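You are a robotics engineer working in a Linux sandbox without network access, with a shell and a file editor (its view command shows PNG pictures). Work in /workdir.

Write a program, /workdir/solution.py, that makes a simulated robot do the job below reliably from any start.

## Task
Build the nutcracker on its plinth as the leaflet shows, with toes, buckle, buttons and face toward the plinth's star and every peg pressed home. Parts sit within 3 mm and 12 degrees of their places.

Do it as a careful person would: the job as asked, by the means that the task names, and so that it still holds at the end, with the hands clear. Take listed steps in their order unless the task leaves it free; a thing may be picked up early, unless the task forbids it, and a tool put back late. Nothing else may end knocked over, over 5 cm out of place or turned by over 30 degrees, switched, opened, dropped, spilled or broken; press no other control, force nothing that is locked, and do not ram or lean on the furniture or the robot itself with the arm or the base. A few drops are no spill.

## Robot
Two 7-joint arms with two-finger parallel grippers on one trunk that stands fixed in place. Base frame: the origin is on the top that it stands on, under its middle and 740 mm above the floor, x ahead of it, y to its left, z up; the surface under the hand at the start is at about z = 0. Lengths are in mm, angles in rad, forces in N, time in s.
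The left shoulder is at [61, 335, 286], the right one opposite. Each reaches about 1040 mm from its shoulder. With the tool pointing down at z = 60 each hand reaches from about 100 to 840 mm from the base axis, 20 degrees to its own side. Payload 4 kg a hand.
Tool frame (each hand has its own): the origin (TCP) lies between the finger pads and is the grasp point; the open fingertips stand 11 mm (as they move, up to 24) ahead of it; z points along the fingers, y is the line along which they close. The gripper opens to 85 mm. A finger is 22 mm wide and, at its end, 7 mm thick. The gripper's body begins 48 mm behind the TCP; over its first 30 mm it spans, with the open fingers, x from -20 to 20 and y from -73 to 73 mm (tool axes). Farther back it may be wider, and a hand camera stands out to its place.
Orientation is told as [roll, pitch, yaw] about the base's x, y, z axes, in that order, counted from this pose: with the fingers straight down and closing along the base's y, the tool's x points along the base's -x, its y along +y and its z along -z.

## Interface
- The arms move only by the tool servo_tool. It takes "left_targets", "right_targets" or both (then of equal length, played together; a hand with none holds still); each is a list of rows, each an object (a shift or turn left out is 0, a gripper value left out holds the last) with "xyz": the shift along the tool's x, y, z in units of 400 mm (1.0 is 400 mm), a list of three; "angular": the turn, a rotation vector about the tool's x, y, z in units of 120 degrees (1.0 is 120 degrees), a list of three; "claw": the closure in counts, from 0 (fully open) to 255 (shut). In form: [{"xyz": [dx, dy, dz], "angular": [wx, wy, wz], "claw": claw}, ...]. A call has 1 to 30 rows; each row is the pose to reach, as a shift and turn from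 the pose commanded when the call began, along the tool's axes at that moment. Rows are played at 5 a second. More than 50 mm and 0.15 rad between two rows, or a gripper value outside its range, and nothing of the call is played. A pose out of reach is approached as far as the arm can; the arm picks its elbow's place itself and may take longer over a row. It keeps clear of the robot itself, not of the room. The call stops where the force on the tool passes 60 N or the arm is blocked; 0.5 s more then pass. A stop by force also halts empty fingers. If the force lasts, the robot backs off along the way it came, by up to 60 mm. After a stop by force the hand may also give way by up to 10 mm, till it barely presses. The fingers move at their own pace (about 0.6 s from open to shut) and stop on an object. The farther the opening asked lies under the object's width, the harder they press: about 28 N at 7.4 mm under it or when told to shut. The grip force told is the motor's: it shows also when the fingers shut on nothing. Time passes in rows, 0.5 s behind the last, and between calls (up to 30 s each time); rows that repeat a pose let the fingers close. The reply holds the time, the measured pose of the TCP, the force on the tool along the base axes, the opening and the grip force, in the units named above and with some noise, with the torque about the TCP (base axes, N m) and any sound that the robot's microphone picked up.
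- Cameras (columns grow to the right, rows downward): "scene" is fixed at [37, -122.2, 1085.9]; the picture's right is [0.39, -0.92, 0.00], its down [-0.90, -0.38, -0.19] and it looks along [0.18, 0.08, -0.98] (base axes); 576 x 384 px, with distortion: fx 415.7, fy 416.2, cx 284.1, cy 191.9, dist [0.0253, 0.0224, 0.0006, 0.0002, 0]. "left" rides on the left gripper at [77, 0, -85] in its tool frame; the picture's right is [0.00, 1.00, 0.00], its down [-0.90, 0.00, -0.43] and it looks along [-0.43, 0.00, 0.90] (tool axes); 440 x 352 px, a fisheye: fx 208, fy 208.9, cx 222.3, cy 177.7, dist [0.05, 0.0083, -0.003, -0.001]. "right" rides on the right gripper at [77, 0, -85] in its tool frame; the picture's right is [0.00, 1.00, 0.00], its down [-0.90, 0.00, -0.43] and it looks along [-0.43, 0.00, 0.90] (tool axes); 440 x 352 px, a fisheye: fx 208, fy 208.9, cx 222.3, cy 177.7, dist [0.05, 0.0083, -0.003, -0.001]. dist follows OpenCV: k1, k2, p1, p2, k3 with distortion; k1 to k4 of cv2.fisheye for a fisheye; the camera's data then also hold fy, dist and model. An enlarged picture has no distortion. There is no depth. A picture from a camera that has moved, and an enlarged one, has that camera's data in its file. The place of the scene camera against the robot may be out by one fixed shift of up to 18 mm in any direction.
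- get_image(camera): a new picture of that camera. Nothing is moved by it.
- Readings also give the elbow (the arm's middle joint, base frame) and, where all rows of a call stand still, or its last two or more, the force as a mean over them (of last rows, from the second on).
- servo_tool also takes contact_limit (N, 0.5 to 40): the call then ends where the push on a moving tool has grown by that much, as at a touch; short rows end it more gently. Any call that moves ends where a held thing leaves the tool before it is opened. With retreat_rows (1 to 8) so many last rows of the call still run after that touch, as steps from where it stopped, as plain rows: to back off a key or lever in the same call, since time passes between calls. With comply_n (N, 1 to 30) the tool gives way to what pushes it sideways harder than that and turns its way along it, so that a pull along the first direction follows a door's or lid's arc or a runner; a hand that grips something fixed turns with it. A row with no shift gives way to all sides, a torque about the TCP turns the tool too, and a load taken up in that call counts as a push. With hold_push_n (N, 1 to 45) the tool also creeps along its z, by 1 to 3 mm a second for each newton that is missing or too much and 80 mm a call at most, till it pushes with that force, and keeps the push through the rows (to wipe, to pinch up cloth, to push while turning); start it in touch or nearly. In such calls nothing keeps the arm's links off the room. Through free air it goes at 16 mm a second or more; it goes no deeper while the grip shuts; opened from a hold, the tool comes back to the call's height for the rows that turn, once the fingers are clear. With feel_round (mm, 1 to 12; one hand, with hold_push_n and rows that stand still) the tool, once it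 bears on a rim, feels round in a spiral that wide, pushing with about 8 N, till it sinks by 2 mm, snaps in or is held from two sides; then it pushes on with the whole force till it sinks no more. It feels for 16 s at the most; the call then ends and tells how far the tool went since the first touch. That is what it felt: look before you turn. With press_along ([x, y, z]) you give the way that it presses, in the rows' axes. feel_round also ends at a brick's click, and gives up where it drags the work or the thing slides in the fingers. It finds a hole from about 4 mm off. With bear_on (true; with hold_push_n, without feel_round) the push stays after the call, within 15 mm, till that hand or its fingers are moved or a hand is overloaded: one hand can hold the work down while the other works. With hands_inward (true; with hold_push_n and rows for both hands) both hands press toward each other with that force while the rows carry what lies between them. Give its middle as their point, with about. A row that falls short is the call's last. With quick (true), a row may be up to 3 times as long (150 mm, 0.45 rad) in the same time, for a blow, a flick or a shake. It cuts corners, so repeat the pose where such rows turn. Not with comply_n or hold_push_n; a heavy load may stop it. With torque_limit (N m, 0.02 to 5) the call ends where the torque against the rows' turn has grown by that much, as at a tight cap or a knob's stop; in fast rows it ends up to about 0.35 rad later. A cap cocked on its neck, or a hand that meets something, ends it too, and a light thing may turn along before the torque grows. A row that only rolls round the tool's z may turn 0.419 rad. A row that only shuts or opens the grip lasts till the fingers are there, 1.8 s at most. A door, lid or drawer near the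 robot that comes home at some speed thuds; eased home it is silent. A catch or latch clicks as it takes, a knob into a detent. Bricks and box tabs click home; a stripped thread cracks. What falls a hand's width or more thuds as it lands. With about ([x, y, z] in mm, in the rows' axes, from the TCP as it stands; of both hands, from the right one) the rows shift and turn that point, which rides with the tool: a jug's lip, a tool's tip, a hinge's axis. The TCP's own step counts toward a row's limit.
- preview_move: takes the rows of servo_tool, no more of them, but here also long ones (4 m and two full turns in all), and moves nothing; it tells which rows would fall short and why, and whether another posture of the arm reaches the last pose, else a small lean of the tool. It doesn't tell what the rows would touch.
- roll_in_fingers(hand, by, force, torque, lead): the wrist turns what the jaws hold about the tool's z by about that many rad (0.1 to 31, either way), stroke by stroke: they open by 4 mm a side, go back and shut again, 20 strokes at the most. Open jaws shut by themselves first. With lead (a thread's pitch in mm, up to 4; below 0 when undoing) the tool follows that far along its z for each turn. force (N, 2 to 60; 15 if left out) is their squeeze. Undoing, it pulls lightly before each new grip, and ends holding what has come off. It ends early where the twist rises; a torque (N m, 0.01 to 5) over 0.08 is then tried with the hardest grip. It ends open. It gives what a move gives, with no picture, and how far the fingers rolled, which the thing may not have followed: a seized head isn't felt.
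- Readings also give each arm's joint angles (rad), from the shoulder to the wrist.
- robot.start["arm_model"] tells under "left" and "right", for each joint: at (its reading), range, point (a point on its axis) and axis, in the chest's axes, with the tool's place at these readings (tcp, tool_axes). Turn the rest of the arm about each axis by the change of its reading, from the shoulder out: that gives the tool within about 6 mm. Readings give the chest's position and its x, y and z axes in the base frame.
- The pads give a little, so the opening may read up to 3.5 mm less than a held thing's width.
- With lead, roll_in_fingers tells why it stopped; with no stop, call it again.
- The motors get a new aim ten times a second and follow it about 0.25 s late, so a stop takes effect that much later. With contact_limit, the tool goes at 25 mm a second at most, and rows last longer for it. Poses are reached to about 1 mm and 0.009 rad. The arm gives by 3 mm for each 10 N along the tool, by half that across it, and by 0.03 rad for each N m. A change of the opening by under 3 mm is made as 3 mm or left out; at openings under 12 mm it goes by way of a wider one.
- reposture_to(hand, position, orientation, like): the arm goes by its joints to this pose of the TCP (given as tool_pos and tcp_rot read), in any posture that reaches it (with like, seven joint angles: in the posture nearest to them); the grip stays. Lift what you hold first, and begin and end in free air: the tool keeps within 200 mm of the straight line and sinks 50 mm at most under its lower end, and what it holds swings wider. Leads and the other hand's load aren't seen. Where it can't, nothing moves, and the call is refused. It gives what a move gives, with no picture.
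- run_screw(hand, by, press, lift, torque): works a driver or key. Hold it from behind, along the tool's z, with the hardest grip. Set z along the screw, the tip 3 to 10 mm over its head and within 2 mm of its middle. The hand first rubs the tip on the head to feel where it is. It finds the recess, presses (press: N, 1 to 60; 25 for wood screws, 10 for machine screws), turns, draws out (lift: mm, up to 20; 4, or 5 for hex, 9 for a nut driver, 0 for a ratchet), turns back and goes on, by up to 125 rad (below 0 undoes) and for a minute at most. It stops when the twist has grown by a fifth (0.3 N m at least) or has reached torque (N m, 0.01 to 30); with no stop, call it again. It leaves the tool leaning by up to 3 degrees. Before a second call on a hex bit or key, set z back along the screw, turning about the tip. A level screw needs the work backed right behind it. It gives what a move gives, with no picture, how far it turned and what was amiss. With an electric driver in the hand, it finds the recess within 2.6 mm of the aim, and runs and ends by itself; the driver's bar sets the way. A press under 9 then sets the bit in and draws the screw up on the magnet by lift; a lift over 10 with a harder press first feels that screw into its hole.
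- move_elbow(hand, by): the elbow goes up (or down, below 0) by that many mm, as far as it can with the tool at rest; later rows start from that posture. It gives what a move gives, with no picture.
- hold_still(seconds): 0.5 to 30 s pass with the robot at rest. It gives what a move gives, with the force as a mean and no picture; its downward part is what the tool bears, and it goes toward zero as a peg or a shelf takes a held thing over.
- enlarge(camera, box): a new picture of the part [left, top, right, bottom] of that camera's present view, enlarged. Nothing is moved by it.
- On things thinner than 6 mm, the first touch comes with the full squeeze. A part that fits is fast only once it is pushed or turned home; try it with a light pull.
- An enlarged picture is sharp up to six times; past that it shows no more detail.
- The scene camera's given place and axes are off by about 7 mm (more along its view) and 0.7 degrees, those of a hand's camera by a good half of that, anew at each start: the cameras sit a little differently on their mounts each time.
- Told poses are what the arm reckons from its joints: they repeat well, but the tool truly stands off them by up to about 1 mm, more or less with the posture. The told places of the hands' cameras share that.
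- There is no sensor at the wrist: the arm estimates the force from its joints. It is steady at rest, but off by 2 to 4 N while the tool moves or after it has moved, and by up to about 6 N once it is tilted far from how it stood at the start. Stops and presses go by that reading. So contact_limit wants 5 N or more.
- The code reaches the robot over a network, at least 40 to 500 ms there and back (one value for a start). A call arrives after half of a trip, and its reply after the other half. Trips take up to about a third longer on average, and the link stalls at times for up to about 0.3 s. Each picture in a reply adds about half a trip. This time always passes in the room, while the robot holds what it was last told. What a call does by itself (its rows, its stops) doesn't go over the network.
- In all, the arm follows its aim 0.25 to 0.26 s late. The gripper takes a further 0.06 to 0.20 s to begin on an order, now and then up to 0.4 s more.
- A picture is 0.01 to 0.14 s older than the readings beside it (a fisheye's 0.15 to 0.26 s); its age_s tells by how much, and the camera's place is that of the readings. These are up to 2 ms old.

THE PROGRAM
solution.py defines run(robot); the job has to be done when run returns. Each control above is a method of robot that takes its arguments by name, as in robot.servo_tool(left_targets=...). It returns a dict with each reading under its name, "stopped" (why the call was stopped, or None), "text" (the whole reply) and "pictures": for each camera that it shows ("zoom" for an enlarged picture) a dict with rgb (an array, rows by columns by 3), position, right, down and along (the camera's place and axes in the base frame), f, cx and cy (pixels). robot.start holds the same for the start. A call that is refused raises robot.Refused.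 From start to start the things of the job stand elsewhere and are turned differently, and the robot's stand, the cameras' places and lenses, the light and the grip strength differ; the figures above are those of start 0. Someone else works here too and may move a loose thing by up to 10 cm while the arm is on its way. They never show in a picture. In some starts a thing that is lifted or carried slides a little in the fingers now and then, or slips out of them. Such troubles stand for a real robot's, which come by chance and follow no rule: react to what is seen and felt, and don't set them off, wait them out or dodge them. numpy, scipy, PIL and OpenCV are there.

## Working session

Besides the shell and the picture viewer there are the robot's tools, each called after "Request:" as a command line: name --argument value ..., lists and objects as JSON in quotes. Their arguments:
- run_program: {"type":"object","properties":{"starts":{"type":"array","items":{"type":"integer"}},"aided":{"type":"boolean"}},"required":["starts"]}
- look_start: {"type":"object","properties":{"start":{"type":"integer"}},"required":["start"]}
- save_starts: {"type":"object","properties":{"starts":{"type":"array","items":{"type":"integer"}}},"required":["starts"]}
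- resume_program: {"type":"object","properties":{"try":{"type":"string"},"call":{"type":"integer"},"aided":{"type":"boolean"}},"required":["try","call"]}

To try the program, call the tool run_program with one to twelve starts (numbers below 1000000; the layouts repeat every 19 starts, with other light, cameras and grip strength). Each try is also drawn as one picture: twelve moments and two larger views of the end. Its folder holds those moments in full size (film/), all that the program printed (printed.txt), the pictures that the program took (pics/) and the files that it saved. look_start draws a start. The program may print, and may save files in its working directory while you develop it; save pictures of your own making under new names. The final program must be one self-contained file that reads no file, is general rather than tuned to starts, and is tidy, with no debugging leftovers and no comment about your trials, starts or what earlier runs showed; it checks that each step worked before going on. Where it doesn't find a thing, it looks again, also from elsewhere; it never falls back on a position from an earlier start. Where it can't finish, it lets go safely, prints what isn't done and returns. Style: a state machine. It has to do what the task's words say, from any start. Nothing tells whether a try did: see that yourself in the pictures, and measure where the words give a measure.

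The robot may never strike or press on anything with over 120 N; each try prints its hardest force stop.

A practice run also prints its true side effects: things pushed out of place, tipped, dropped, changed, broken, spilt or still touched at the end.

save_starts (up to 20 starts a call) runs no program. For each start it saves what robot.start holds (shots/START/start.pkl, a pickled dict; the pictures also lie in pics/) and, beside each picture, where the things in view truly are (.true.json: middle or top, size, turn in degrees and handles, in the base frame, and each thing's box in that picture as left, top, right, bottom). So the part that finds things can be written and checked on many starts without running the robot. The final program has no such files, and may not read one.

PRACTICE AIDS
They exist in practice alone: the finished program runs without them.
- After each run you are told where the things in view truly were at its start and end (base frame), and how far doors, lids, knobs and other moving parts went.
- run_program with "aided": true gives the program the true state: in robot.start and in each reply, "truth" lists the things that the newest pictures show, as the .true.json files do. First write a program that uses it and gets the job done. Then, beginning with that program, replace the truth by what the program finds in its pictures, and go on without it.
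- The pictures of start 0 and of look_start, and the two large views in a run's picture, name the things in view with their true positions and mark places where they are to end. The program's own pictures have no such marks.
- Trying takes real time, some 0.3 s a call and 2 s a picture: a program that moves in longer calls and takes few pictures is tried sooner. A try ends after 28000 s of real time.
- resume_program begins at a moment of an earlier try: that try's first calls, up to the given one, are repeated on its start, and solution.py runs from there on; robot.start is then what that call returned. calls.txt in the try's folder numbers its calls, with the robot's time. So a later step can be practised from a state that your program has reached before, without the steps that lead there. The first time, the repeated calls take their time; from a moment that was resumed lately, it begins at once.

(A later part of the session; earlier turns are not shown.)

View /workdir/v/a.png

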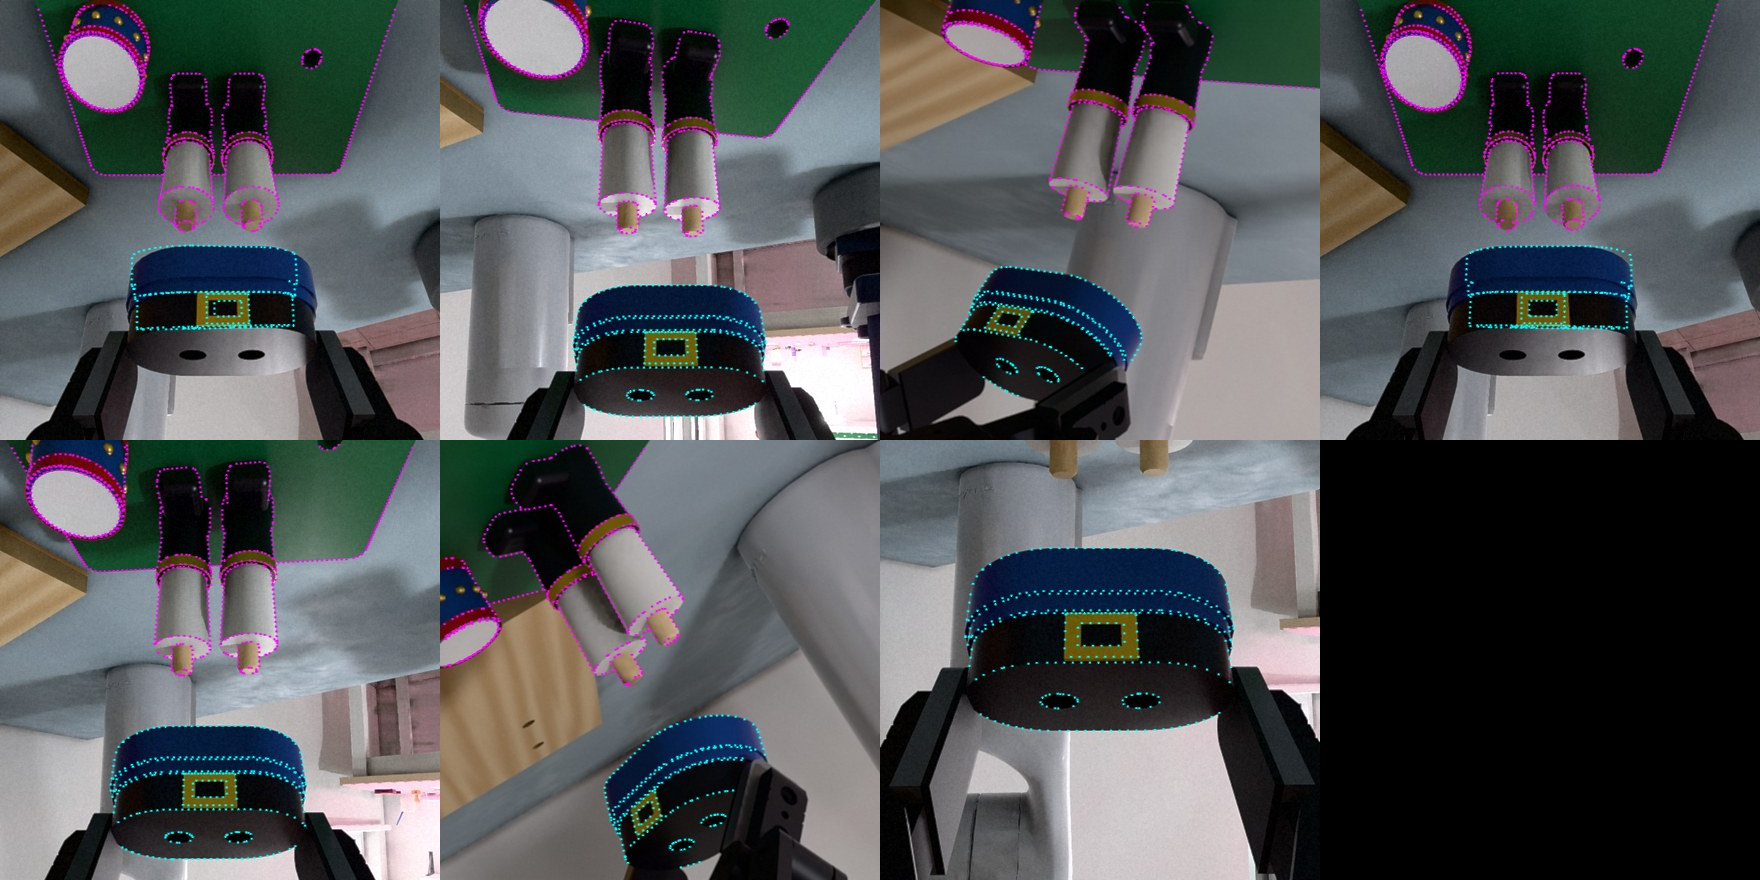

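```bash
cd /workdir/dev; wc -l p*.py; cat p5_room.py
```

```text
    79 p0_head.py
   135 p1_solid.py
   120 p1b_parts.py
    30 p1c_tones.py
   157 p2_view.py
    77 p2b_fit.py
   117 p2c_search.py
   189 p3_robot.py
   308 p4_arm.py
   316 p5_room.py
   340 p6_plan.py
   439 p7_job.py
  2307 total


# ---------------------------------------------------------------- the parts and the room

class Part:
    """A part of the nutcracker: its seats on the plinth, the stops on its way there, whether it snaps home,
    and its crown, where it is pressed, with the width of what stands up from there between the fingers."""

    def __init__(self, name, shape, seats, crown, peg_length=10.0, leads=((0, 0, 22),), snaps=True,
                 symmetric=False, crown_peg=0.0):
        self.name, self.shape, self.seats, self.snaps, self.symmetric = name, shape, seats, snaps, symmetric
        self.crown, self.crown_peg = np.array(crown, float), crown_peg
        self.peg_length, self.leads = peg_length, np.array(leads, float)
        self.body, self.held, self.home, self.not_at = None, False, False, []

    def may_be_at(self, points):
        """Whether these places are apart from those where it has been missed."""
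        spots = np.reshape(self.not_at, (-1, 1, 3))
        return np.all(np.linalg.norm((points - spots)[..., :2], axis=-1) > 30, 0)


def list_parts():
    """The parts in the leaflet's order. The legs share their seats."""
    feet = [(-13, 12, 24), (13, 12, 24)]
    return [
        Part("first leg", LEG, feet, (0, 0, 62), crown_peg=8),
        Part("second leg", LEG, feet, (0, 0, 62), crown_peg=8),
        Part("drum", DRUM, [(44, -22, 24)], (0, 0, 26), symmetric=True),
        Part("waist", WAIST, [(0, 12, 86)], (0, 0, 26), snaps=False),
        Part("coat", COAT, [(0, 12, 112)], (0, 0, 48)),
        Part("straight arm", STRAIGHT_ARM, [(23, 12, 160)], (1, 0, 6), 11.5, [(4, 0, 23)], snaps=False),
        Part("bent arm", BENT_ARM, [(-23, 12, 160)], (-1, 0, 6), 11.5, [(-4, 0, 23)], snaps=False),
        Part("head", HEAD, [(0, 12, 160)], (0, 0, 40)),
        Part("hat", HAT, [(0, 12, 200)], (0, 0, 42), symmetric=True),
        Part("plume", PLUME, [(0, 12, 242)], (0, 0, 27), 9, symmetric=True),
        Part("staff", STAFF, [(-41, -15, 24)], (0, 0, 174), 12, [(0, 0, 128), (0, 0, 22)], snaps=False, symmetric=True),
    ]


def slab(paint, xs, ys, zs):
    return Body(Shape([block(paint, xs, ys, zs)]), np.eye(4))


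def grid_over(xs, ys, step, z=0.0):
    x, y = np.meshgrid(np.arange(*xs, step), np.arange(*ys, step), indexing="ij")
    return np.stack([x, y, np.full(x.shape, z)], -1)


class Room:
    """What is known of the table and all that is on it."""

    def __init__(self, arms):
        self.parts, self.figure, self.leaflet, self.boards = list_parts(), None, None, []
        self.set_table(np.array([(-50.0, 650.0), (-550.0, 550.0)]))
        self.posts = [Body(POLE, np.eye(4))] + [Body(ARM_BASE, pose_of(arm.chain.shoulder * (1, 1, 0))) for arm in arms]
        self.usual_cast = np.zeros(3)

    def set_table(self, extent):
        """Takes it that walls stand at the table's far edge and sides."""
        self.extent, self.table = extent, slab("table", *extent, (-40, 0))
        (_, back), (right, left), wide = *extent, (-1500, 1500)
        self.walls = [slab("paper", xs, ys, (-40, 2000)) for xs, ys in (
            ((back - 8, 1500), wide), (wide, (left - 8, 1500)), (wide, (-1500, right + 8)))]

    def scene(self, without=()):
        """The bodies that show in pictures."""
        things = [self.leaflet, *self.boards, self.figure, *(part.body for part in self.parts if not part.held)]
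        return [self.table, *self.posts, *(thing for thing in things if thing and thing not in without)]

    def obstacles(self, without=()):
        return self.scene(without) + self.walls

    def next_part(self):
        return next((part for part in self.parts if not part.home), None)

    def fix(self, part, seat):
        """Makes a part one with the figure."""
        self.figure.shape = self.figure.shape.joined(part.shape, seat)
        part.body, part.home = None, True
        part.seats.remove(seat)

    def top_under(self, points):
        """The height of the table, board or plinth under each point."""
        height = np.zeros(points.shape[:-1])
        for body in [*self.boards, self.figure]:
            centre, half, _ = body.shape.bulks[0]
            over = np.all(np.abs((points - body.pose[:3, 3]) @ body.pose[:3, :2]) < half[:2], -1)
            height[over] = centre[2] + half[2]
        return height

    def settle(self, shape, poses):
        """The poses, raised or lowered till the shape about rests on what is under it.
        Those in which it would stand on end are put out of sight."""
        points = carry(poses, shape.skin(200)[0])
        tops = self.top_under(points)
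        sunk = (tops - points[..., 2]).max(1)
        rise = sunk - np.clip(sunk, -4, 2)
        headroom = tops.max(1) + resting_heights(shape).max() + 10 - carry(poses, shape.centre)[:, 2]
        return shifted(poses, UP * np.where(rise < headroom, rise, -500)[:, None])

    def stands(self, part):
        """The poses in which the boards' holes and rack, or its seat, may hold a part upright."""
        shape, spins, stands = part.shape, pose_of(rot=turn_about("z", np.arange(0, 360, 15))), []
        for board in self.boards:
            with_rack = board.shape is HEAD_BOARD
            if shape in (LEG, DRUM, HEAD, HAT, PLUME):
                stands += [board.pose @ pose_of((*at, 15)) @ spins for at in (HEAD_HOLES if with_rack else BODY_HOLES)]
            elif shape is COAT and not with_rack:
                stands.append(board.pose @ pose_of((70, 50, 15)) @ spins[::12])
            elif shape is STAFF and with_rack:
                stands.append(board.pose @ pose_of((95, 60, 15)) @ spins)
            elif shape in (STRAIGHT_ARM, BENT_ARM) and with_rack:
                near, far = (-21, -69) if shape is STRAIGHT_ARM else (-69, -21)
                stands.append(board.pose @ pose_of([(near, 60, 73), (far, 60, 73)]) @ spins[::12])
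        if part is self.next_part():
            stands += [self.figure.pose @ pose_of(seat + UP * up) @ spins for seat in part.seats for up in (0, 6)]
        return np.concatenate(stands + [np.zeros((0, 4, 4))])

    def presume_staff(self):
        """Till the staff is seen, or missed there, the hands keep clear of it as if it stood in its block."""
        staff = self.parts[-1]
        body = Body(STAFF, self.stands(staff)[0])
        if not staff.body and not staff.home and staff.may_be_at(body.centre[None])[0]:
            staff.body = body

    def measure_table(self, views):
        """Finds the pictures' usual colour cast, and the table's edges."""
        middle = [slab("table", (80, 420), (-480, 480), (-30, 0))]
        self.usual_cast = colour_cast(np.concatenate([view.bare_tones(middle) for view in views]), np.zeros(3))
        ground = grid_over((-50, 1000), (-900, 900), 10)
        bare = np.zeros(ground.shape[:2], bool)
        for view in views:
            pixels = view.develop(self.scene(), self.usual_cast).project(ground)
            bare |= view.inside(pixels, 2) & (view.chance_at(pixels, PAINT["table"]) > 0.7)
        labels = cv2.connectedComponents(cv2.morphologyEx(np.uint8(bare), cv2.MORPH_OPEN, np.ones((4, 4), np.uint8)))[1]
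        sizes = np.bincount(labels.ravel())
        bare = (labels > 0) & (sizes[labels] > sizes[1:].max() / 5)
        xs, ys = ground[bare.sum(1) > 12, 0, 0], ground[0, bare.sum(0) > 12, 1]
        self.set_table(np.array([(xs.min(), xs.max() + 5), (ys.min() - 5, ys.max() + 5)]))

    def find_large(self, views, shape, step, turns, least=1.0):
        """The best pose of a large thing that stands on the table, or None."""
        witness = Witness(views, self.scene())
        seeds = pose_of(grid_over(*self.extent, step).reshape(-1, 1, 3), turns).reshape(-1, 4, 4)
        poses, scores = witness.search(shape, seeds, np.array([step, step, 0, 0, 0, 12]) * 0.6, rounds=12)
        shown = witness.weigh(shape, poses[:1], 700)[1][0]
        return poses[0] if scores[0] > least * max(shown, 7000) else None

    def find_figure(self, views):
        """Finds the plinth with what is built on it; a bare one is told end from end by its holes."""
        shape, before, self.figure = self.figure.shape if self.figure else PLINTH, self.figure, None
        pose = self.find_large(views, shape, 25, turn_about("z", np.arange(0, 360, 20)), 0.5)
        if pose is None:
            self.figure = before
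        elif shape is PLINTH:
            self.figure = self.best_by_holes(views, pose, [(PLINTH, 24, PLINTH_HOLES)])
        else:
            poses = [pose, pose @ pose_of(rot=turn_about("z", 180))]
            witness, slack = Witness(views, self.scene()), (6, 6, 0.3, 0.05, 0.05, 5)
            self.figure = max((judge(witness, self.scene(), shape, pose, slack) for pose in poses),
                              key=lambda trial: trial.score).body
        return pose is not None

    def find_furniture(self, views):
        if not self.leaflet:
            pose = self.find_large(views, LEAFLET, 40, turn_about("z", np.arange(-150, -29, 15)) @ LEAFLET_LEAN, 0.2)
            if pose is not None:
                leaflet = Body(LEAFLET, pose)
                fit([copy.copy(view) for view in views], [leaflet], [(15, 15, 2, 0.5, 0.5, 4)], self.scene(),
                    (25, 16, 10, 6, 3), (3, 0.1))
                self.leaflet = leaflet
        kinds = [(BODY_BOARD, 15, BODY_HOLES), (HEAD_BOARD, 15, HEAD_HOLES + ((95, 60), (-90, 60), (0, 60)))]
        for _ in range(2 - len(self.boards)):
            pose = self.find_large(views, BODY_BOARD, 40, turn_about("z", np.arange(0, 180, 15)))
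            if pose is not None:
                left = [kind for kind in kinds if all(kind[0] is not board.shape for board in self.boards)]
                self.boards.append(self.best_by_holes(views, pose, left))

    def best_by_holes(self, views, pose, kinds):
        """Of these shapes at a pose or half a turn from it, the one whose holes do not show its paint."""
        plain = Body(Shape(kinds[0][0].solids[:1]), pose)
        seeing = [copy.copy(view) for view in views if view.inside(view.project(plain.centre), -120)]
        fit(seeing, [plain], [(8, 8, 0.1, 0.01, 0.01, 4)], self.scene(), (12, 8, 5, 3, 2), (4, 0.1))
        choices = []
        for (shape, top, holes), spin in itertools.product(kinds, (0, 180)):
            body, marks = Body(shape, plain.pose @ pose_of(rot=turn_about("z", spin))), []
            points = carry(body.pose, np.c_[holes, np.full(len(holes), top)][:, None] + grid_over((-3, 4), (-3, 4), 3).reshape(-1, 3))
            for view in seeing:
                pixels = view.project(points)
                shows = view.inside(pixels[:, 4]) & np.isinf(view.cast(view.hiders + self.posts, pixels[:, 4])[0])
                marks += list(np.maximum(1 - view.chance_at(pixels, plain.shape.solids[0].paint),
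                                         view.chance_at(pixels, PAINT["hole"])).max(1)[shows] - 0.6)
            choices.append((sum(marks), body))
        return max(choices, key=lambda choice: choice[0])[1]

    def find_part(self, part, views, around=None, within=0.0, closely=False):
        """The likeliest poses of a part, anywhere or near a point, their scores and the mean score by area."""
        shape, witness = part.shape, Witness(views, self.scene([part.body]))
        paints = np.bincount(shape.skin(200)[2], minlength=len(PAINTS))
        places, stands = grid_over(*self.extent, np.clip(shape.radius / 3, 6, 10)).reshape(-1, 3), self.stands(part)

        def wanted(points):
            return part.may_be_at(points) if around is None else np.linalg.norm((points - around)[:, :2], axis=1) < within

        places, stands = places[wanted(places)], stands[wanted(carry(stands, shape.centre))]
        places = places[clearance([self.leaflet, *self.walls, *self.posts], places[:, None] + UP * 10, 0) > 10]
        places[:, 2] = self.top_under(places)
        turns, heights = resting_turns(shape), resting_heights(shape)
        places = places[witness.standing_out(places + UP * heights.min(), np.nonzero(paints > 20)[0])]
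        found = []
        if len(places):
            seeds = shifted(poses_at(shape, places, turns), UP * np.tile(heights, len(places))[:, None])
            found.append(witness.search(shape, seeds, np.array([4, 4, 2, 14, 14, 14]), 24 if closely else 12,
                                        self.settle, 12 if closely else 8))
        if part.body and around is not None:
            found.append(witness.search(shape, part.body.pose[None], np.array([2, 2, 2, 5, 5, 5]), rounds=8))
        if len(stands):
            poses, scores = witness.search(shape, stands, np.array([1.5, 1.5, 0.7, 0.7, 0.7, 4]), 8, rounds=8)
            found.append((poses, scores * 1.08))
        if not found:
            return np.zeros((0, 4, 4)), np.zeros(0), 0.0
        poses, scores = (np.concatenate(column) for column in zip(*found))
        poses, scores = poses[np.argsort(-scores)], -np.sort(-scores)
        return poses, scores, scores[0] / max(witness.weigh(shape, poses[:1], 700)[1][0], shape.skin(200)[3] * 25)

    def find_parts(self, views, parts):
        """Roughly finds parts, the large ones first, and each once more with the others known."""
        for part in parts:
            part.body = None
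        for part in sorted(parts, key=lambda part: -part.shape.skin(200)[3]) * 2:
            poses, _, quality = self.find_part(part, views)
            part.body = Body(part.shape, poses[0]) if quality > 0.6 else None
        self.presume_staff()

    def refit_board(self, board, views):
        fit([copy.copy(view) for view in views], [board], [(4, 4, 0.3, 0.02, 0.02, 1)], self.scene([board]),
            (8, 5, 3, 2, 1), (0.5, 0.1))

    def update_about(self, views, parts, point):
        """Corrects the poses of the boards and of these parts from close views of a point."""
        for board in self.boards:
            if clearance([board], point[None, None], 0)[0] < FAR:
                self.refit_board(board, views)
        for part in parts:
            poses, _, quality = self.find_part(part, views, part.body.centre if part.body else point, 40 if part.body else 130)
            if quality > 1.5:
                trial = judge(Witness(views, self.scene([part.body])), self.scene([part.body]), part.shape, poses[0])
                part.body = trial.body if trial.share > 0.55 else part.body

    def sinking(self, body):
        """How deep a body lies in the table or a board, but for a peg in a hole."""
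        points = carry(body.pose, body.shape.skin(200)[0])
        if body.pose[2, 2] > 0.99 and points[:, 2].min() > 0:
            return 0.0
        return max((self.top_under(points) - points[:, 2]).max(), 0.0)

    def ranked(self, trials):
        return sorted(trials, key=lambda trial: 150 * max(self.sinking(trial.body) - 2, 0) - trial.score)

    def trials(self, part, views, around, within, least):
        """A part's likeliest poses near a point, fitted by its edges, best first; none if its paints are too faint."""
        poses, scores, quality = self.find_part(part, views, around, within, closely=True)
        if quality < least:
            return []
        scene = self.scene([part.body])
        witness = Witness(views, scene)
        return self.ranked([judge(witness, scene, part.shape, pose)
                            for pose in poses[distinct(part.shape, poses, scores, 4, 3)]])

    def pin_down(self, part, views, around, within):
        """Finds a part's exact pose in close views. Returns by how much it beats the same pose
        turned half round, or None if the part is not there."""
        trials, scene = self.trials(part, views, around, within, 1.0), self.scene([part.body])
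        if not trials:
            return None
        witness = Witness(views, scene)
        for spins in ((45, 90, 135, 180, 225, 270, 315), (180,)) if not part.symmetric else ((),):
            best = self.ranked(trials)[0]
            turned = [judge(witness, scene, part.shape, best.body.pose @ pose_of(rot=turn_about("z", spin)))
                      for spin in spins]
            trials += turned
        if best.share < 0.45 or best.quality < 1.0:
            return None
        part.body = best.body
        return best.score - turned[0].score if turned else np.inf

    def follow(self, part, pose, views, scene):
        """The pose of a part that should be at this one but may have slid, or None if it is not there."""
        shape, witness = part.shape, Witness(views, scene)
        trials = [judge(witness, scene, shape, pose, (2.5, 2.5, 2.5, 4, 4, 4))]
        if trials[0].share < 0.7:
            steps = np.random.default_rng(0).normal(size=(1500, 6)) * (7, 7, 7, 0.2, 0.2, 0.2)
            poses, scores = witness.search(shape, nudged(pose, steps, carry(pose, shape.centre)),
                                           np.array([3, 3, 3, 8, 8, 8]))
            trials += [judge(witness, scene, shape, other) for other in poses[distinct(shape, poses, scores, 4, 3)]]
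        best = max(trials, key=lambda trial: trial.score * (1.08 if trial is trials[0] else 1))
        if best.share < (0.35 if best.quality > 0.8 else 0.5):
            return None
        return spun_like(best.body.pose, pose) if part.symmetric else best.body.pose

    def gauge(self, part, pose, views):
        """Fits the figure and a part at it in the same views, as the hand that took the first one reckons.
        Returns the part's pose, or None if it is not there."""
        scene = self.scene([self.figure, part.body])
        for view, doubt in zip(views, (0.4, 2.0)):
            view.doubt = doubt
        figure, body = Body(self.figure.shape, self.figure.pose), Body(part.shape, pose)
        hits, count = fit(views, [figure], [(4, 4, 1, 0.3, 0.3, 3)], scene + [body], (8, 5, 3, 2, 1), (1, 0.15))[0][0].sum(0)
        if hits < 0.3 * count + 20:
            raise FigureLost("the figure is not where it was")
        body.pose = self.follow(part, pose, views, scene + [figure])
        if body.pose is None:
            return None
        fit(views, [figure, body], [(1, 1, 1, 0.3, 0.3, 1), (2, 2, 2, 3, 3, 3)], scene, (2, 1, 0.6), (0.6, 0.1))
        self.figure.pose = figure.pose
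        return spun_like(body.pose, pose) if part.symmetric else body.pose
```

```bash
cd /workdir/dev; cat p7_job.py
```

```text
# ---------------------------------------------------------------- the job

SETBACKS_ALLOWED = 14       # for each part
SURVEY_SPOTS = ((470, 420), (470, 110), (160, 130), (160, 480))     # for the left hand; mirrored for the right
ALL_ROUND = np.arange(0, 360, 20)
PECKS = np.vstack([np.zeros(3), ways_up(np.arange(0, 360, 60), [0])[0] * 1.1,      # where a peg feels for its hole
                   ways_up(np.arange(15, 360, 30), [0])[0] * 2.1])
LOOSE_FORCES = 5, 8, 12, 12         # the most that a part is pushed with, in the grip and then press by press,
SNAP_FORCES = 22, 28, 38, 45        # if it sits loosely and if it snaps home


class Job:
    """The state machine. Each state is a method that returns the next state, or raises a Setback."""

    def __init__(self, robot):
        self.link = Link(robot)
        self.arms = left, right = [Arm(self.link, hand) for hand in HANDS]
        left.other, right.other = right, left
        self.room = Room(self.arms)
        self.planner, self.random = Planner(self.room), np.random.default_rng(3)
        self.part = self.arm = self.plan = self.seat = self.spot = None
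        self.surveys = self.setbacks = self.presses = self.snaps_before = 0
        self.views = []
        self.helping = False

    def run(self):
        state = self.survey
        while state and self.setbacks < SETBACKS_ALLOWED:
            try:
                state = state()
            except Setback as setback:
                print(f"{self.part.name if self.part else 'survey'}: {setback}")
                self.setbacks += 1
                state = functools.partial(self.recover, setback)
        self.finish()

    # ---- means that the states share

    def around(self, arm):
        return self.room.obstacles() + arm.other.bodies() + arm.other.held()

    def park(self, arm):
        if gap_between(arm.pose, arm.parked[0])[0] > 5:
            self.helping = False
            arm.travel(self.around(arm), *arm.parked)

    def travel(self, arm, pose, joints, later=()):
        """Moves an arm through the air. An idle arm that is in its way, now or in later postures, goes first."""
        other, postures = arm.other, np.array([joints, *later])
        if not other.load and min(gaps_at(other.bodies(), arm.chain.forward(postures)[0], arm.balls()).min(),
                                  arm.chain.limb_gaps(other.bodies(), postures).min() + 15) < 30:
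            self.park(other)
        try:
            arm.travel(self.around(arm), pose, joints)
        except NoWay:
            if other.load:
                raise
            self.park(other)
            arm.travel(self.around(arm), pose, joints)

    def photograph(self, arm, point, radius):
        return arm.photograph(point, radius).develop(self.room.scene() + arm.held() + arm.other.held(),
                                                     self.room.usual_cast)

    def station(self, arm, point, offsets, costs, subject=None, others=None):
        """Brings an arm's camera to look at a point, from the best of these offsets."""
        room, parked = self.room, arm.other.bodies(arm.other.parked[1])
        hiders = room.obstacles([room.table, subject]) + (others or arm.other.bodies())
        obstacles = room.obstacles() + (others or (arm.other.bodies() + arm.other.held() if arm.other.load else parked))
        self.travel(arm, *arm.vantage(obstacles, hiders, point, offsets, costs))

    def look(self, arm, point, radius, distance, elevation, unlike=(), subject=None, along=None):
        """A picture of a point from about this elevation, from another side than the views it is to be unlike."""
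        ways, _, elevations = ways_up(ALL_ROUND, np.clip(elevation + np.array([-10, 0, 10, 25]), 15, 88))
        costs = np.abs(elevations - elevation) / 20 + self.random.random(len(ways)) * 0.2
        for view in unlike:
            costs += np.maximum(65 - degrees_between(ways, view.eye - point), 0) / 12
        if along is not None:
            costs -= 2.5 * np.abs(ways @ along)
        self.station(arm, point, ways * distance, costs, subject)
        return self.photograph(arm, point, radius)

    def looks(self, arm, point, radius, distance, elevations):
        """The pictures of as many looks at a point as can be had, each from another side."""
        views = []
        for elevation in elevations:
            with contextlib.suppress(Setback):
                views.append(self.look(arm, point, radius, distance, elevation, views))
        return views

    def arm_for(self, point):
        return self.arms[int(point[1] < 0)]

    def calibrate(self, arm):
        """Finds how the camera sits on its hand, from views of the plinth. Returns the change."""
        figure = self.room.figure
        views = self.looks(arm, figure.centre, 100, 250, (50, 50, 85, 50))
        plinth = Body(figure.shape, figure.pose)
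        found, _, twist = fit(views, [plinth], [(5, 5, 1, 0.1, 0.1, 2)], self.room.scene([figure]),
                              (12, 8, 5, 3, 2, 1, 0.6), mount_slack=(5, 0.6))
        if np.sum(found[0, :, 0] > 0.4 * found[0, :, 1]) < 3:
            raise FigureLost("the plinth does not show as it should")
        change = pose_of(twist[:3], turn(twist[3:]))
        arm.mount, arm.calibrated, figure.pose = arm.mount @ change, True, plinth.pose
        return change

    def goal(self, lead=(0, 0, 0)):
        """The tool's pose that puts the held part this far from its seat."""
        return self.room.figure.pose @ shifted(self.spot, lead) @ inverse(self.arm.grip)

    def offset(self, pose):
        """Where a part at this pose is, counted from its seat, and by how many degrees it is turned from it."""
        seat = self.room.figure.pose @ self.spot
        pose = spun_like(pose, seat) if self.part.symmetric else pose
        return (pose[:3, 3] - seat[:3, 3]) @ self.room.figure.pose[:3, :3], gap_between(pose, seat)[1]

    def height(self):
        """How far the held part is over its seat."""
        return self.offset(self.arm.pose @ self.arm.grip)[0][2]

    def seated(self):
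        """Whether the part stands in its seat, home or not."""
        off, turned = self.offset(self.part.body.pose)
        return np.hypot(*off[:2]) < 5 and turned < 10 and abs(off[2]) < self.part.peg_length - 1

    def snapped(self):
        return self.link.snaps > self.snaps_before

    def push(self, home):
        crown = carry(self.room.figure.pose @ self.spot, self.part.crown)
        self.arm.push(home, crown, (SNAP_FORCES if self.part.snaps else LOOSE_FORCES)[self.presses])
        self.arm.relax()

    def call_helper(self, postures):
        """Brings the idle hand's camera to see the seat from the side, clear of the working arm in these postures."""
        arm, part, self.helping = self.arm, self.part, False
        point = carry(self.room.figure.pose @ self.spot, UP * (60 if part.shape is STAFF else 8))
        ghosts = arm.bodies() + arm.held() + [body for joints in postures for body in arm.bodies(joints)]
        eye = (arm.chain.forward(postures[0])[0] @ arm.mount)[:3, 3]
        ways, _, elevations = ways_up(ALL_ROUND, (15, 25, 35, 45, 55))
        costs = (np.abs(elevations - 25) / 20 + ((degrees_between(ways, eye - point) - 90) / 32) ** 2
                 + np.maximum(ways[:, 1] * arm.mirror[1], 0))
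        distances = np.array([[210], [280], [360], [450]])
        with contextlib.suppress(Setback):
            self.station(arm.other, point, (ways * distances[:, None]).reshape(-1, 3),
                         (costs + np.abs(distances - 260) / 130).ravel(), part.body, ghosts)
            self.helping = True

    def gauge(self, pose):
        """The pose of the part, expected at this one near its seat, as both cameras show it with the figure."""
        seat = self.room.figure.pose @ self.spot
        ends = np.concatenate([carry(pose, self.part.shape.corners), carry(seat, [(0, 0, -35)])])
        point = (ends.min(0) + ends.max(0)) / 2
        radius = np.linalg.norm(ends - point, axis=1).max() + 20
        views = [self.photograph(arm, point, radius) for arm in (self.arm, self.arm.other)[:1 + self.helping]]
        return self.room.gauge(self.part, pose, views)

    def gauge_held(self):
        """Measures the held part at the figure. Returns by how much it has moved in the hand (mm, degrees)."""
        arm = self.arm
        pose = self.gauge(arm.pose @ arm.grip)
        if pose is None:
            raise Setback("it does not show in the hand")
        before, arm.grip = arm.grip, inverse(arm.pose) @ pose
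        return gap_between(*(grip @ pose_of(self.part.shape.centre) for grip in (before, arm.grip)))

    def let_go(self):
        """Opens the hand and leaves the part where it is."""
        arm, part = self.arm, self.part
        grasp = grasp_held(arm)[0]
        part.body, part.held, arm.load = arm.held()[0], False, None
        away = backed(arm.aim, grasp["back"] + 10)
        arm.way_back = [arm.climb(self.around(arm), away[None], balls_for([grasp["width"] + NARROW_SPARE]))[0][0], away]
        arm.open_to(grasp["width"] + NARROW_SPARE)
        arm.withdraw()

    def put_away(self):
        """Lowers the held part onto a free spot, or where it is, and lets go."""
        plan = self.planner.putting_away(self.part, self.arm)
        if plan:
            with contextlib.suppress(NoWay):
                self.travel(self.arm, plan.place.loaded, plan.place.joints[1], plan.place.joints)
        self.arm.slide(shifted(self.arm.aim, -UP * 400), 5, contact_limit=7)
        self.let_go()

    # ---- states

    def survey(self):
        """Looks over the whole table and finds the plinth, the boards and the leaflet."""
        room, views = self.room, {}
        self.surveys, self.helping = self.surveys + 1, False
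        for arm in self.arms:
            arm.parked = arm.parked or arm.vantage(room.obstacles(), [], arm.mirror * (330, 400, 0),
                                                   ways_up((150, 180, 210), (70, 80))[0] * 520, np.zeros(6))
        for arm in self.arms:
            spots = np.c_[SURVEY_SPOTS + self.random.normal(0, 40, (4, 2)) * (self.surveys > 1), np.zeros(4)]
            views[arm] = [view for spot in spots * arm.mirror
                          for view in self.looks(arm, spot, 270, 480, [78 if self.surveys % 2 else 62])]
        self.views = sum(views.values(), [])
        if len(self.views) < 3:
            raise Setback("the table cannot be looked over")
        if not room.figure:
            room.measure_table(self.views)
        if not room.find_figure(self.views):
            raise FigureLost("the plinth was not found")
        room.find_furniture(self.views)
        if not room.leaflet or len(room.boards) < 2:
            raise FigureLost("the boards and the leaflet were not all found")
        room.presume_staff()
        for arm in self.arms:
            arm.floor = LOOSE_HEIGHT
        for arm in self.arms[::-1]:
            change = np.eye(4) if arm.calibrated else self.calibrate(arm)
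            for view in views[arm]:
                view.pose = view.pose @ change
        return self.take_stock

    def take_stock(self):
        """Looks over the boards and finds the loose parts."""
        room = self.room
        for board in room.boards:
            views = self.looks(self.arm_for(board.centre), board.centre * (1, 1, 0) + UP * 40, 190, 400, (52, 52))
            self.views += views
            room.refit_board(board, self.views)
        room.find_parts(self.views, [part for part in room.parts if not part.home and not part.held])
        return self.choose

    def choose(self):
        """Takes up the first part that is not home."""
        part = self.room.next_part()
        if part is not self.part:
            self.part, self.setbacks, self.snaps_before = part, 0, self.link.snaps
        return part and (self.inspect if part.held else self.locate)

    def locate(self):
        """Looks closely at the part till its pose is certain, and at what lies next to it."""
        room, part, self.helping = self.room, self.part, False
        if not part.body:
            part.not_at = []
            raise Setback("it was not found")
        centre, size = part.body.centre, part.shape.radius
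        arm, distance = self.arm_for(centre), 200 + size
        self.arm, self.presses = arm, 0
        self.views = [self.look(arm, centre, size + 105, distance + 30, 65, subject=part.body)]
        trials, margin = room.trials(part, self.views, centre, 125, 0.5), None
        if trials:
            part.body = trials[0].body
            for _ in range(3):
                front = None if part.symmetric else part.body.pose[:3, 1]
                self.views.append(self.look(arm, part.body.centre, size + 35, distance, 50, self.views, part.body, front))
                margin = room.pin_down(part, self.views, part.body.centre, 40)
                if margin is None or margin > 700:
                    break
        if margin is None:
            part.body, part.not_at = None, part.not_at[-1:] + [centre]
            raise Setback("it is not where it was seen")
        for self.seat in part.seats:
            self.spot = pose_of(self.seat)
            if self.seated():
                return self.verify
        near = [other for other in room.parts if other is not part and not other.home and (
            not other.body or np.linalg.norm(other.body.centre - centre) < 190)]
        room.update_about(self.views, near, centre)
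        return self.pick

    def pick(self):
        """Takes the part and lifts it into free air."""
        room, part = self.room, self.part
        proper = self.planner.plan(part, self.arms)
        plan = proper if proper and proper.cost < 16 else self.planner.freeing(part, self.arms) or proper
        if not plan:
            raise Setback("no grasp suits")
        arm, grasp, self.arm = plan.arm, plan.grasp, plan.arm
        arm.open_to(grasp["width"] + plan.spare)
        self.travel(arm, plan.pick.empty, plan.pick.joints[2], plan.pick.joints)
        arm.enter(backed(plan.pick.inner, grasp["back"] + 10))
        view, scene = self.photograph(arm, part.body.centre, part.shape.radius + 20), room.scene([part.body])
        pose = room.follow(part, part.body.pose, [view], scene)
        sight = unit(part.body.centre - view.eye)
        if pose is None or np.linalg.norm(np.cross(carry(pose, part.shape.centre) - part.body.centre, sight)) > 4:
            raise Setback("it has moved")
        before = part.body.pose
        fit(self.views[1:] + [view, copy.copy(view)], [part.body], [(2, 2, 2, 2, 2, 2)], scene, (3, 2, 1, 0.6), (0.5, 0.1))
        part.body.pose = spun_like(part.body.pose, before) if part.symmetric else part.body.pose
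        arm.enter(part.body.pose @ grasp["tool"])
        arm.open_to(0)
        if not max(grasp["width"] - 5 if plan is proper else 0, 3) < arm.width < grasp["width"] + 3:
            arm.open_to(grasp["width"] + plan.spare)
            raise Setback("the fingers did not close on it")
        arm.load, arm.held_width, part.held = part.shape, arm.width + np.clip(grasp["width"] - arm.width, 1, 3.5), True
        arm.grip = inverse(arm.pose) @ part.body.pose
        arm.grip[1, 3] = inverse(grasp["tool"])[1, 3] + grasp["aside"]
        top = arm.climb(self.around(arm), arm.aim[None], arm.balls()[None])[0][0]
        arm.way_back = [top]
        arm.go(shifted(arm.aim, UP * 14), 4)
        arm.go(top, 12)
        arm.way_back = []
        return self.inspect if plan is proper else self.set_aside

    def inspect(self):
        """Measures how the part sits in the hand."""
        arm, part = self.arm, self.part
        held = arm.held()[0]
        pose = self.room.follow(part, held.pose, [self.photograph(arm, held.centre, part.shape.radius + 15)],
                                self.room.scene())
        if pose is not None:
            arm.grip = inverse(arm.pose) @ pose
        return self.carry

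    def carry(self):
        """Brings the part over its seat, or over a place to lay it down."""
        arm = self.arm
        self.plan = plan = self.planner.plan(self.part, self.arms)
        if not plan:
            return self.set_aside
        if plan.goal.seat:
            self.seat, self.spot = plan.goal.seat, inverse(self.room.figure.pose) @ plan.goal.pose
            self.call_helper(plan.place.joints)
        self.travel(arm, plan.place.loaded, plan.place.joints[1], plan.place.joints)
        return self.align if plan.goal.seat else self.lay_down

    def lay_down(self):
        """Lays the part down to take it anew."""
        arm, inner = self.arm, self.plan.place.inner
        self.setbacks += 1
        arm.enter(shifted(inner, self.plan.goal.lead))
        arm.slide(shifted(inner, -UP * 1.5), 2, contact_limit=6)
        arm.relax()
        self.let_go()
        return self.locate

    def set_aside(self):
        """Puts the part down anyhow, to take it anew."""
        self.setbacks += 1
        self.put_away()
        return self.locate

    def align(self):
        """Lowers the part to just over its seat, measuring on the way."""
        arm, figure = self.arm, self.room.figure.pose
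        slid, turned = self.gauge_held()
        if slid > 6 or turned > 8 or gap_between(figure, self.room.figure.pose)[0] > 8:
            self.setbacks += 1
            return self.carry
        for lead in self.part.leads:
            arm.enter(self.goal(lead))
            for _ in range(3):
                self.gauge_held()
                off, turned = self.offset(arm.pose @ arm.grip)
                arm.enter(self.goal(lead))
                if np.linalg.norm(off - lead) < 2 and turned < 2:
                    break
        return self.insert

    def insert(self):
        """Feels for the hole with the peg, and pushes the part home as far as the grip will.
        A peg that has been pushed in is never pulled back, as the figure would come along."""
        arm, length = self.arm, self.part.peg_length
        arm.way_back.append(self.goal(UP * (length + 4)))
        for aside in PECKS:
            arm.slide(self.goal(aside + UP * (length + 3)), 4, contact_limit=9)
            for _ in range(2):
                if self.height() > length + 0.5:
                    arm.slide(self.goal(aside), 2, contact_limit=7)
            if self.height() < length - 2.3:
                self.push(self.goal(aside))
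                self.let_go()
                return self.verify
            arm.slide(self.goal(aside + UP * (length + 3)), 4)
        raise Setback("the peg does not find its hole")

    def verify(self):
        """Looks whether the part is home."""
        part = self.part
        if not self.helping:
            self.call_helper([self.arm.joints])
        pose = self.gauge(part.body.pose)
        if pose is not None:
            part.body.pose = pose
        if not self.snapped() and (pose is None or not self.seated()):
            raise Setback("it does not stand in its seat")
        proud = pose is not None and self.offset(pose)[0][2] > 1.2
        if (proud and not self.presses) if self.snapped() else proud or (part.snaps and self.presses < 2):
            return self.press
        self.room.fix(part, self.seat)
        return self.choose

    def press(self):
        """Presses the part home with the fingertips, which hold a leg upright by its upper peg."""
        part, opening = self.part, self.part.crown_peg and self.part.crown_peg + NARROW_SPARE
        if self.presses == len(SNAP_FORCES) - 1:
            raise Setback("it does not go home")
        self.presses += 1
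        choices = [(*self.planner.pressing(part, arm, opening), arm) for arm in (self.arm, self.arm.other)]
        cost, inner, outer, joints, arm = min(choices, key=lambda choice: choice[0] + 3 * (choice[-1] is not self.arm))
        if np.isinf(cost):
            raise Setback("there is no room to press it")
        self.arm, self.helping, home = arm, self.helping and arm is self.arm, self.room.figure.pose @ self.spot
        arm.open_to(opening)
        self.travel(arm, outer, joints[1], joints)
        arm.enter(shifted(inner, UP * 3))
        arm.way_back.append(arm.aim)
        arm.open_to(0)
        self.push(shifted(inner, carry(home, part.crown) - carry(part.body.pose, part.crown)))
        arm.open_to(opening)
        arm.withdraw()
        part.body.pose = home
        return self.verify

    def recover(self, setback):
        """Brings the hands back into free air and takes the work up again from what is known."""
        room, part = self.room, self.part
        for arm in self.arms:
            arm.withdraw()
            if arm.emptied():
                centre = arm.held()[0].centre
                part.body.pose = shifted(part.body.pose, (centre - part.body.centre) * (1, 1, 0))
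                arm.load, part.held = None, False
            if isinstance(setback, FigureLost) and room.figure:
                arm.floor = max(arm.floor, room.figure.shape.corners[:, 2].max() + 10)
        return self.survey if isinstance(setback, FigureLost) or not part or not part.body else self.choose

    def finish(self):
        """Leaves the hands empty and clear, and tells what is not done."""
        for arm in self.arms:
            with contextlib.suppress(Setback):
                arm.withdraw()
                if arm.load:
                    self.put_away()
                if arm.parked:
                    self.park(arm)
        undone = [part.name for part in self.room.parts if not part.home]
        print("Not done: " + ", ".join(undone) if undone else "The nutcracker is built.")


def run(robot):
    Job(robot).run()
```

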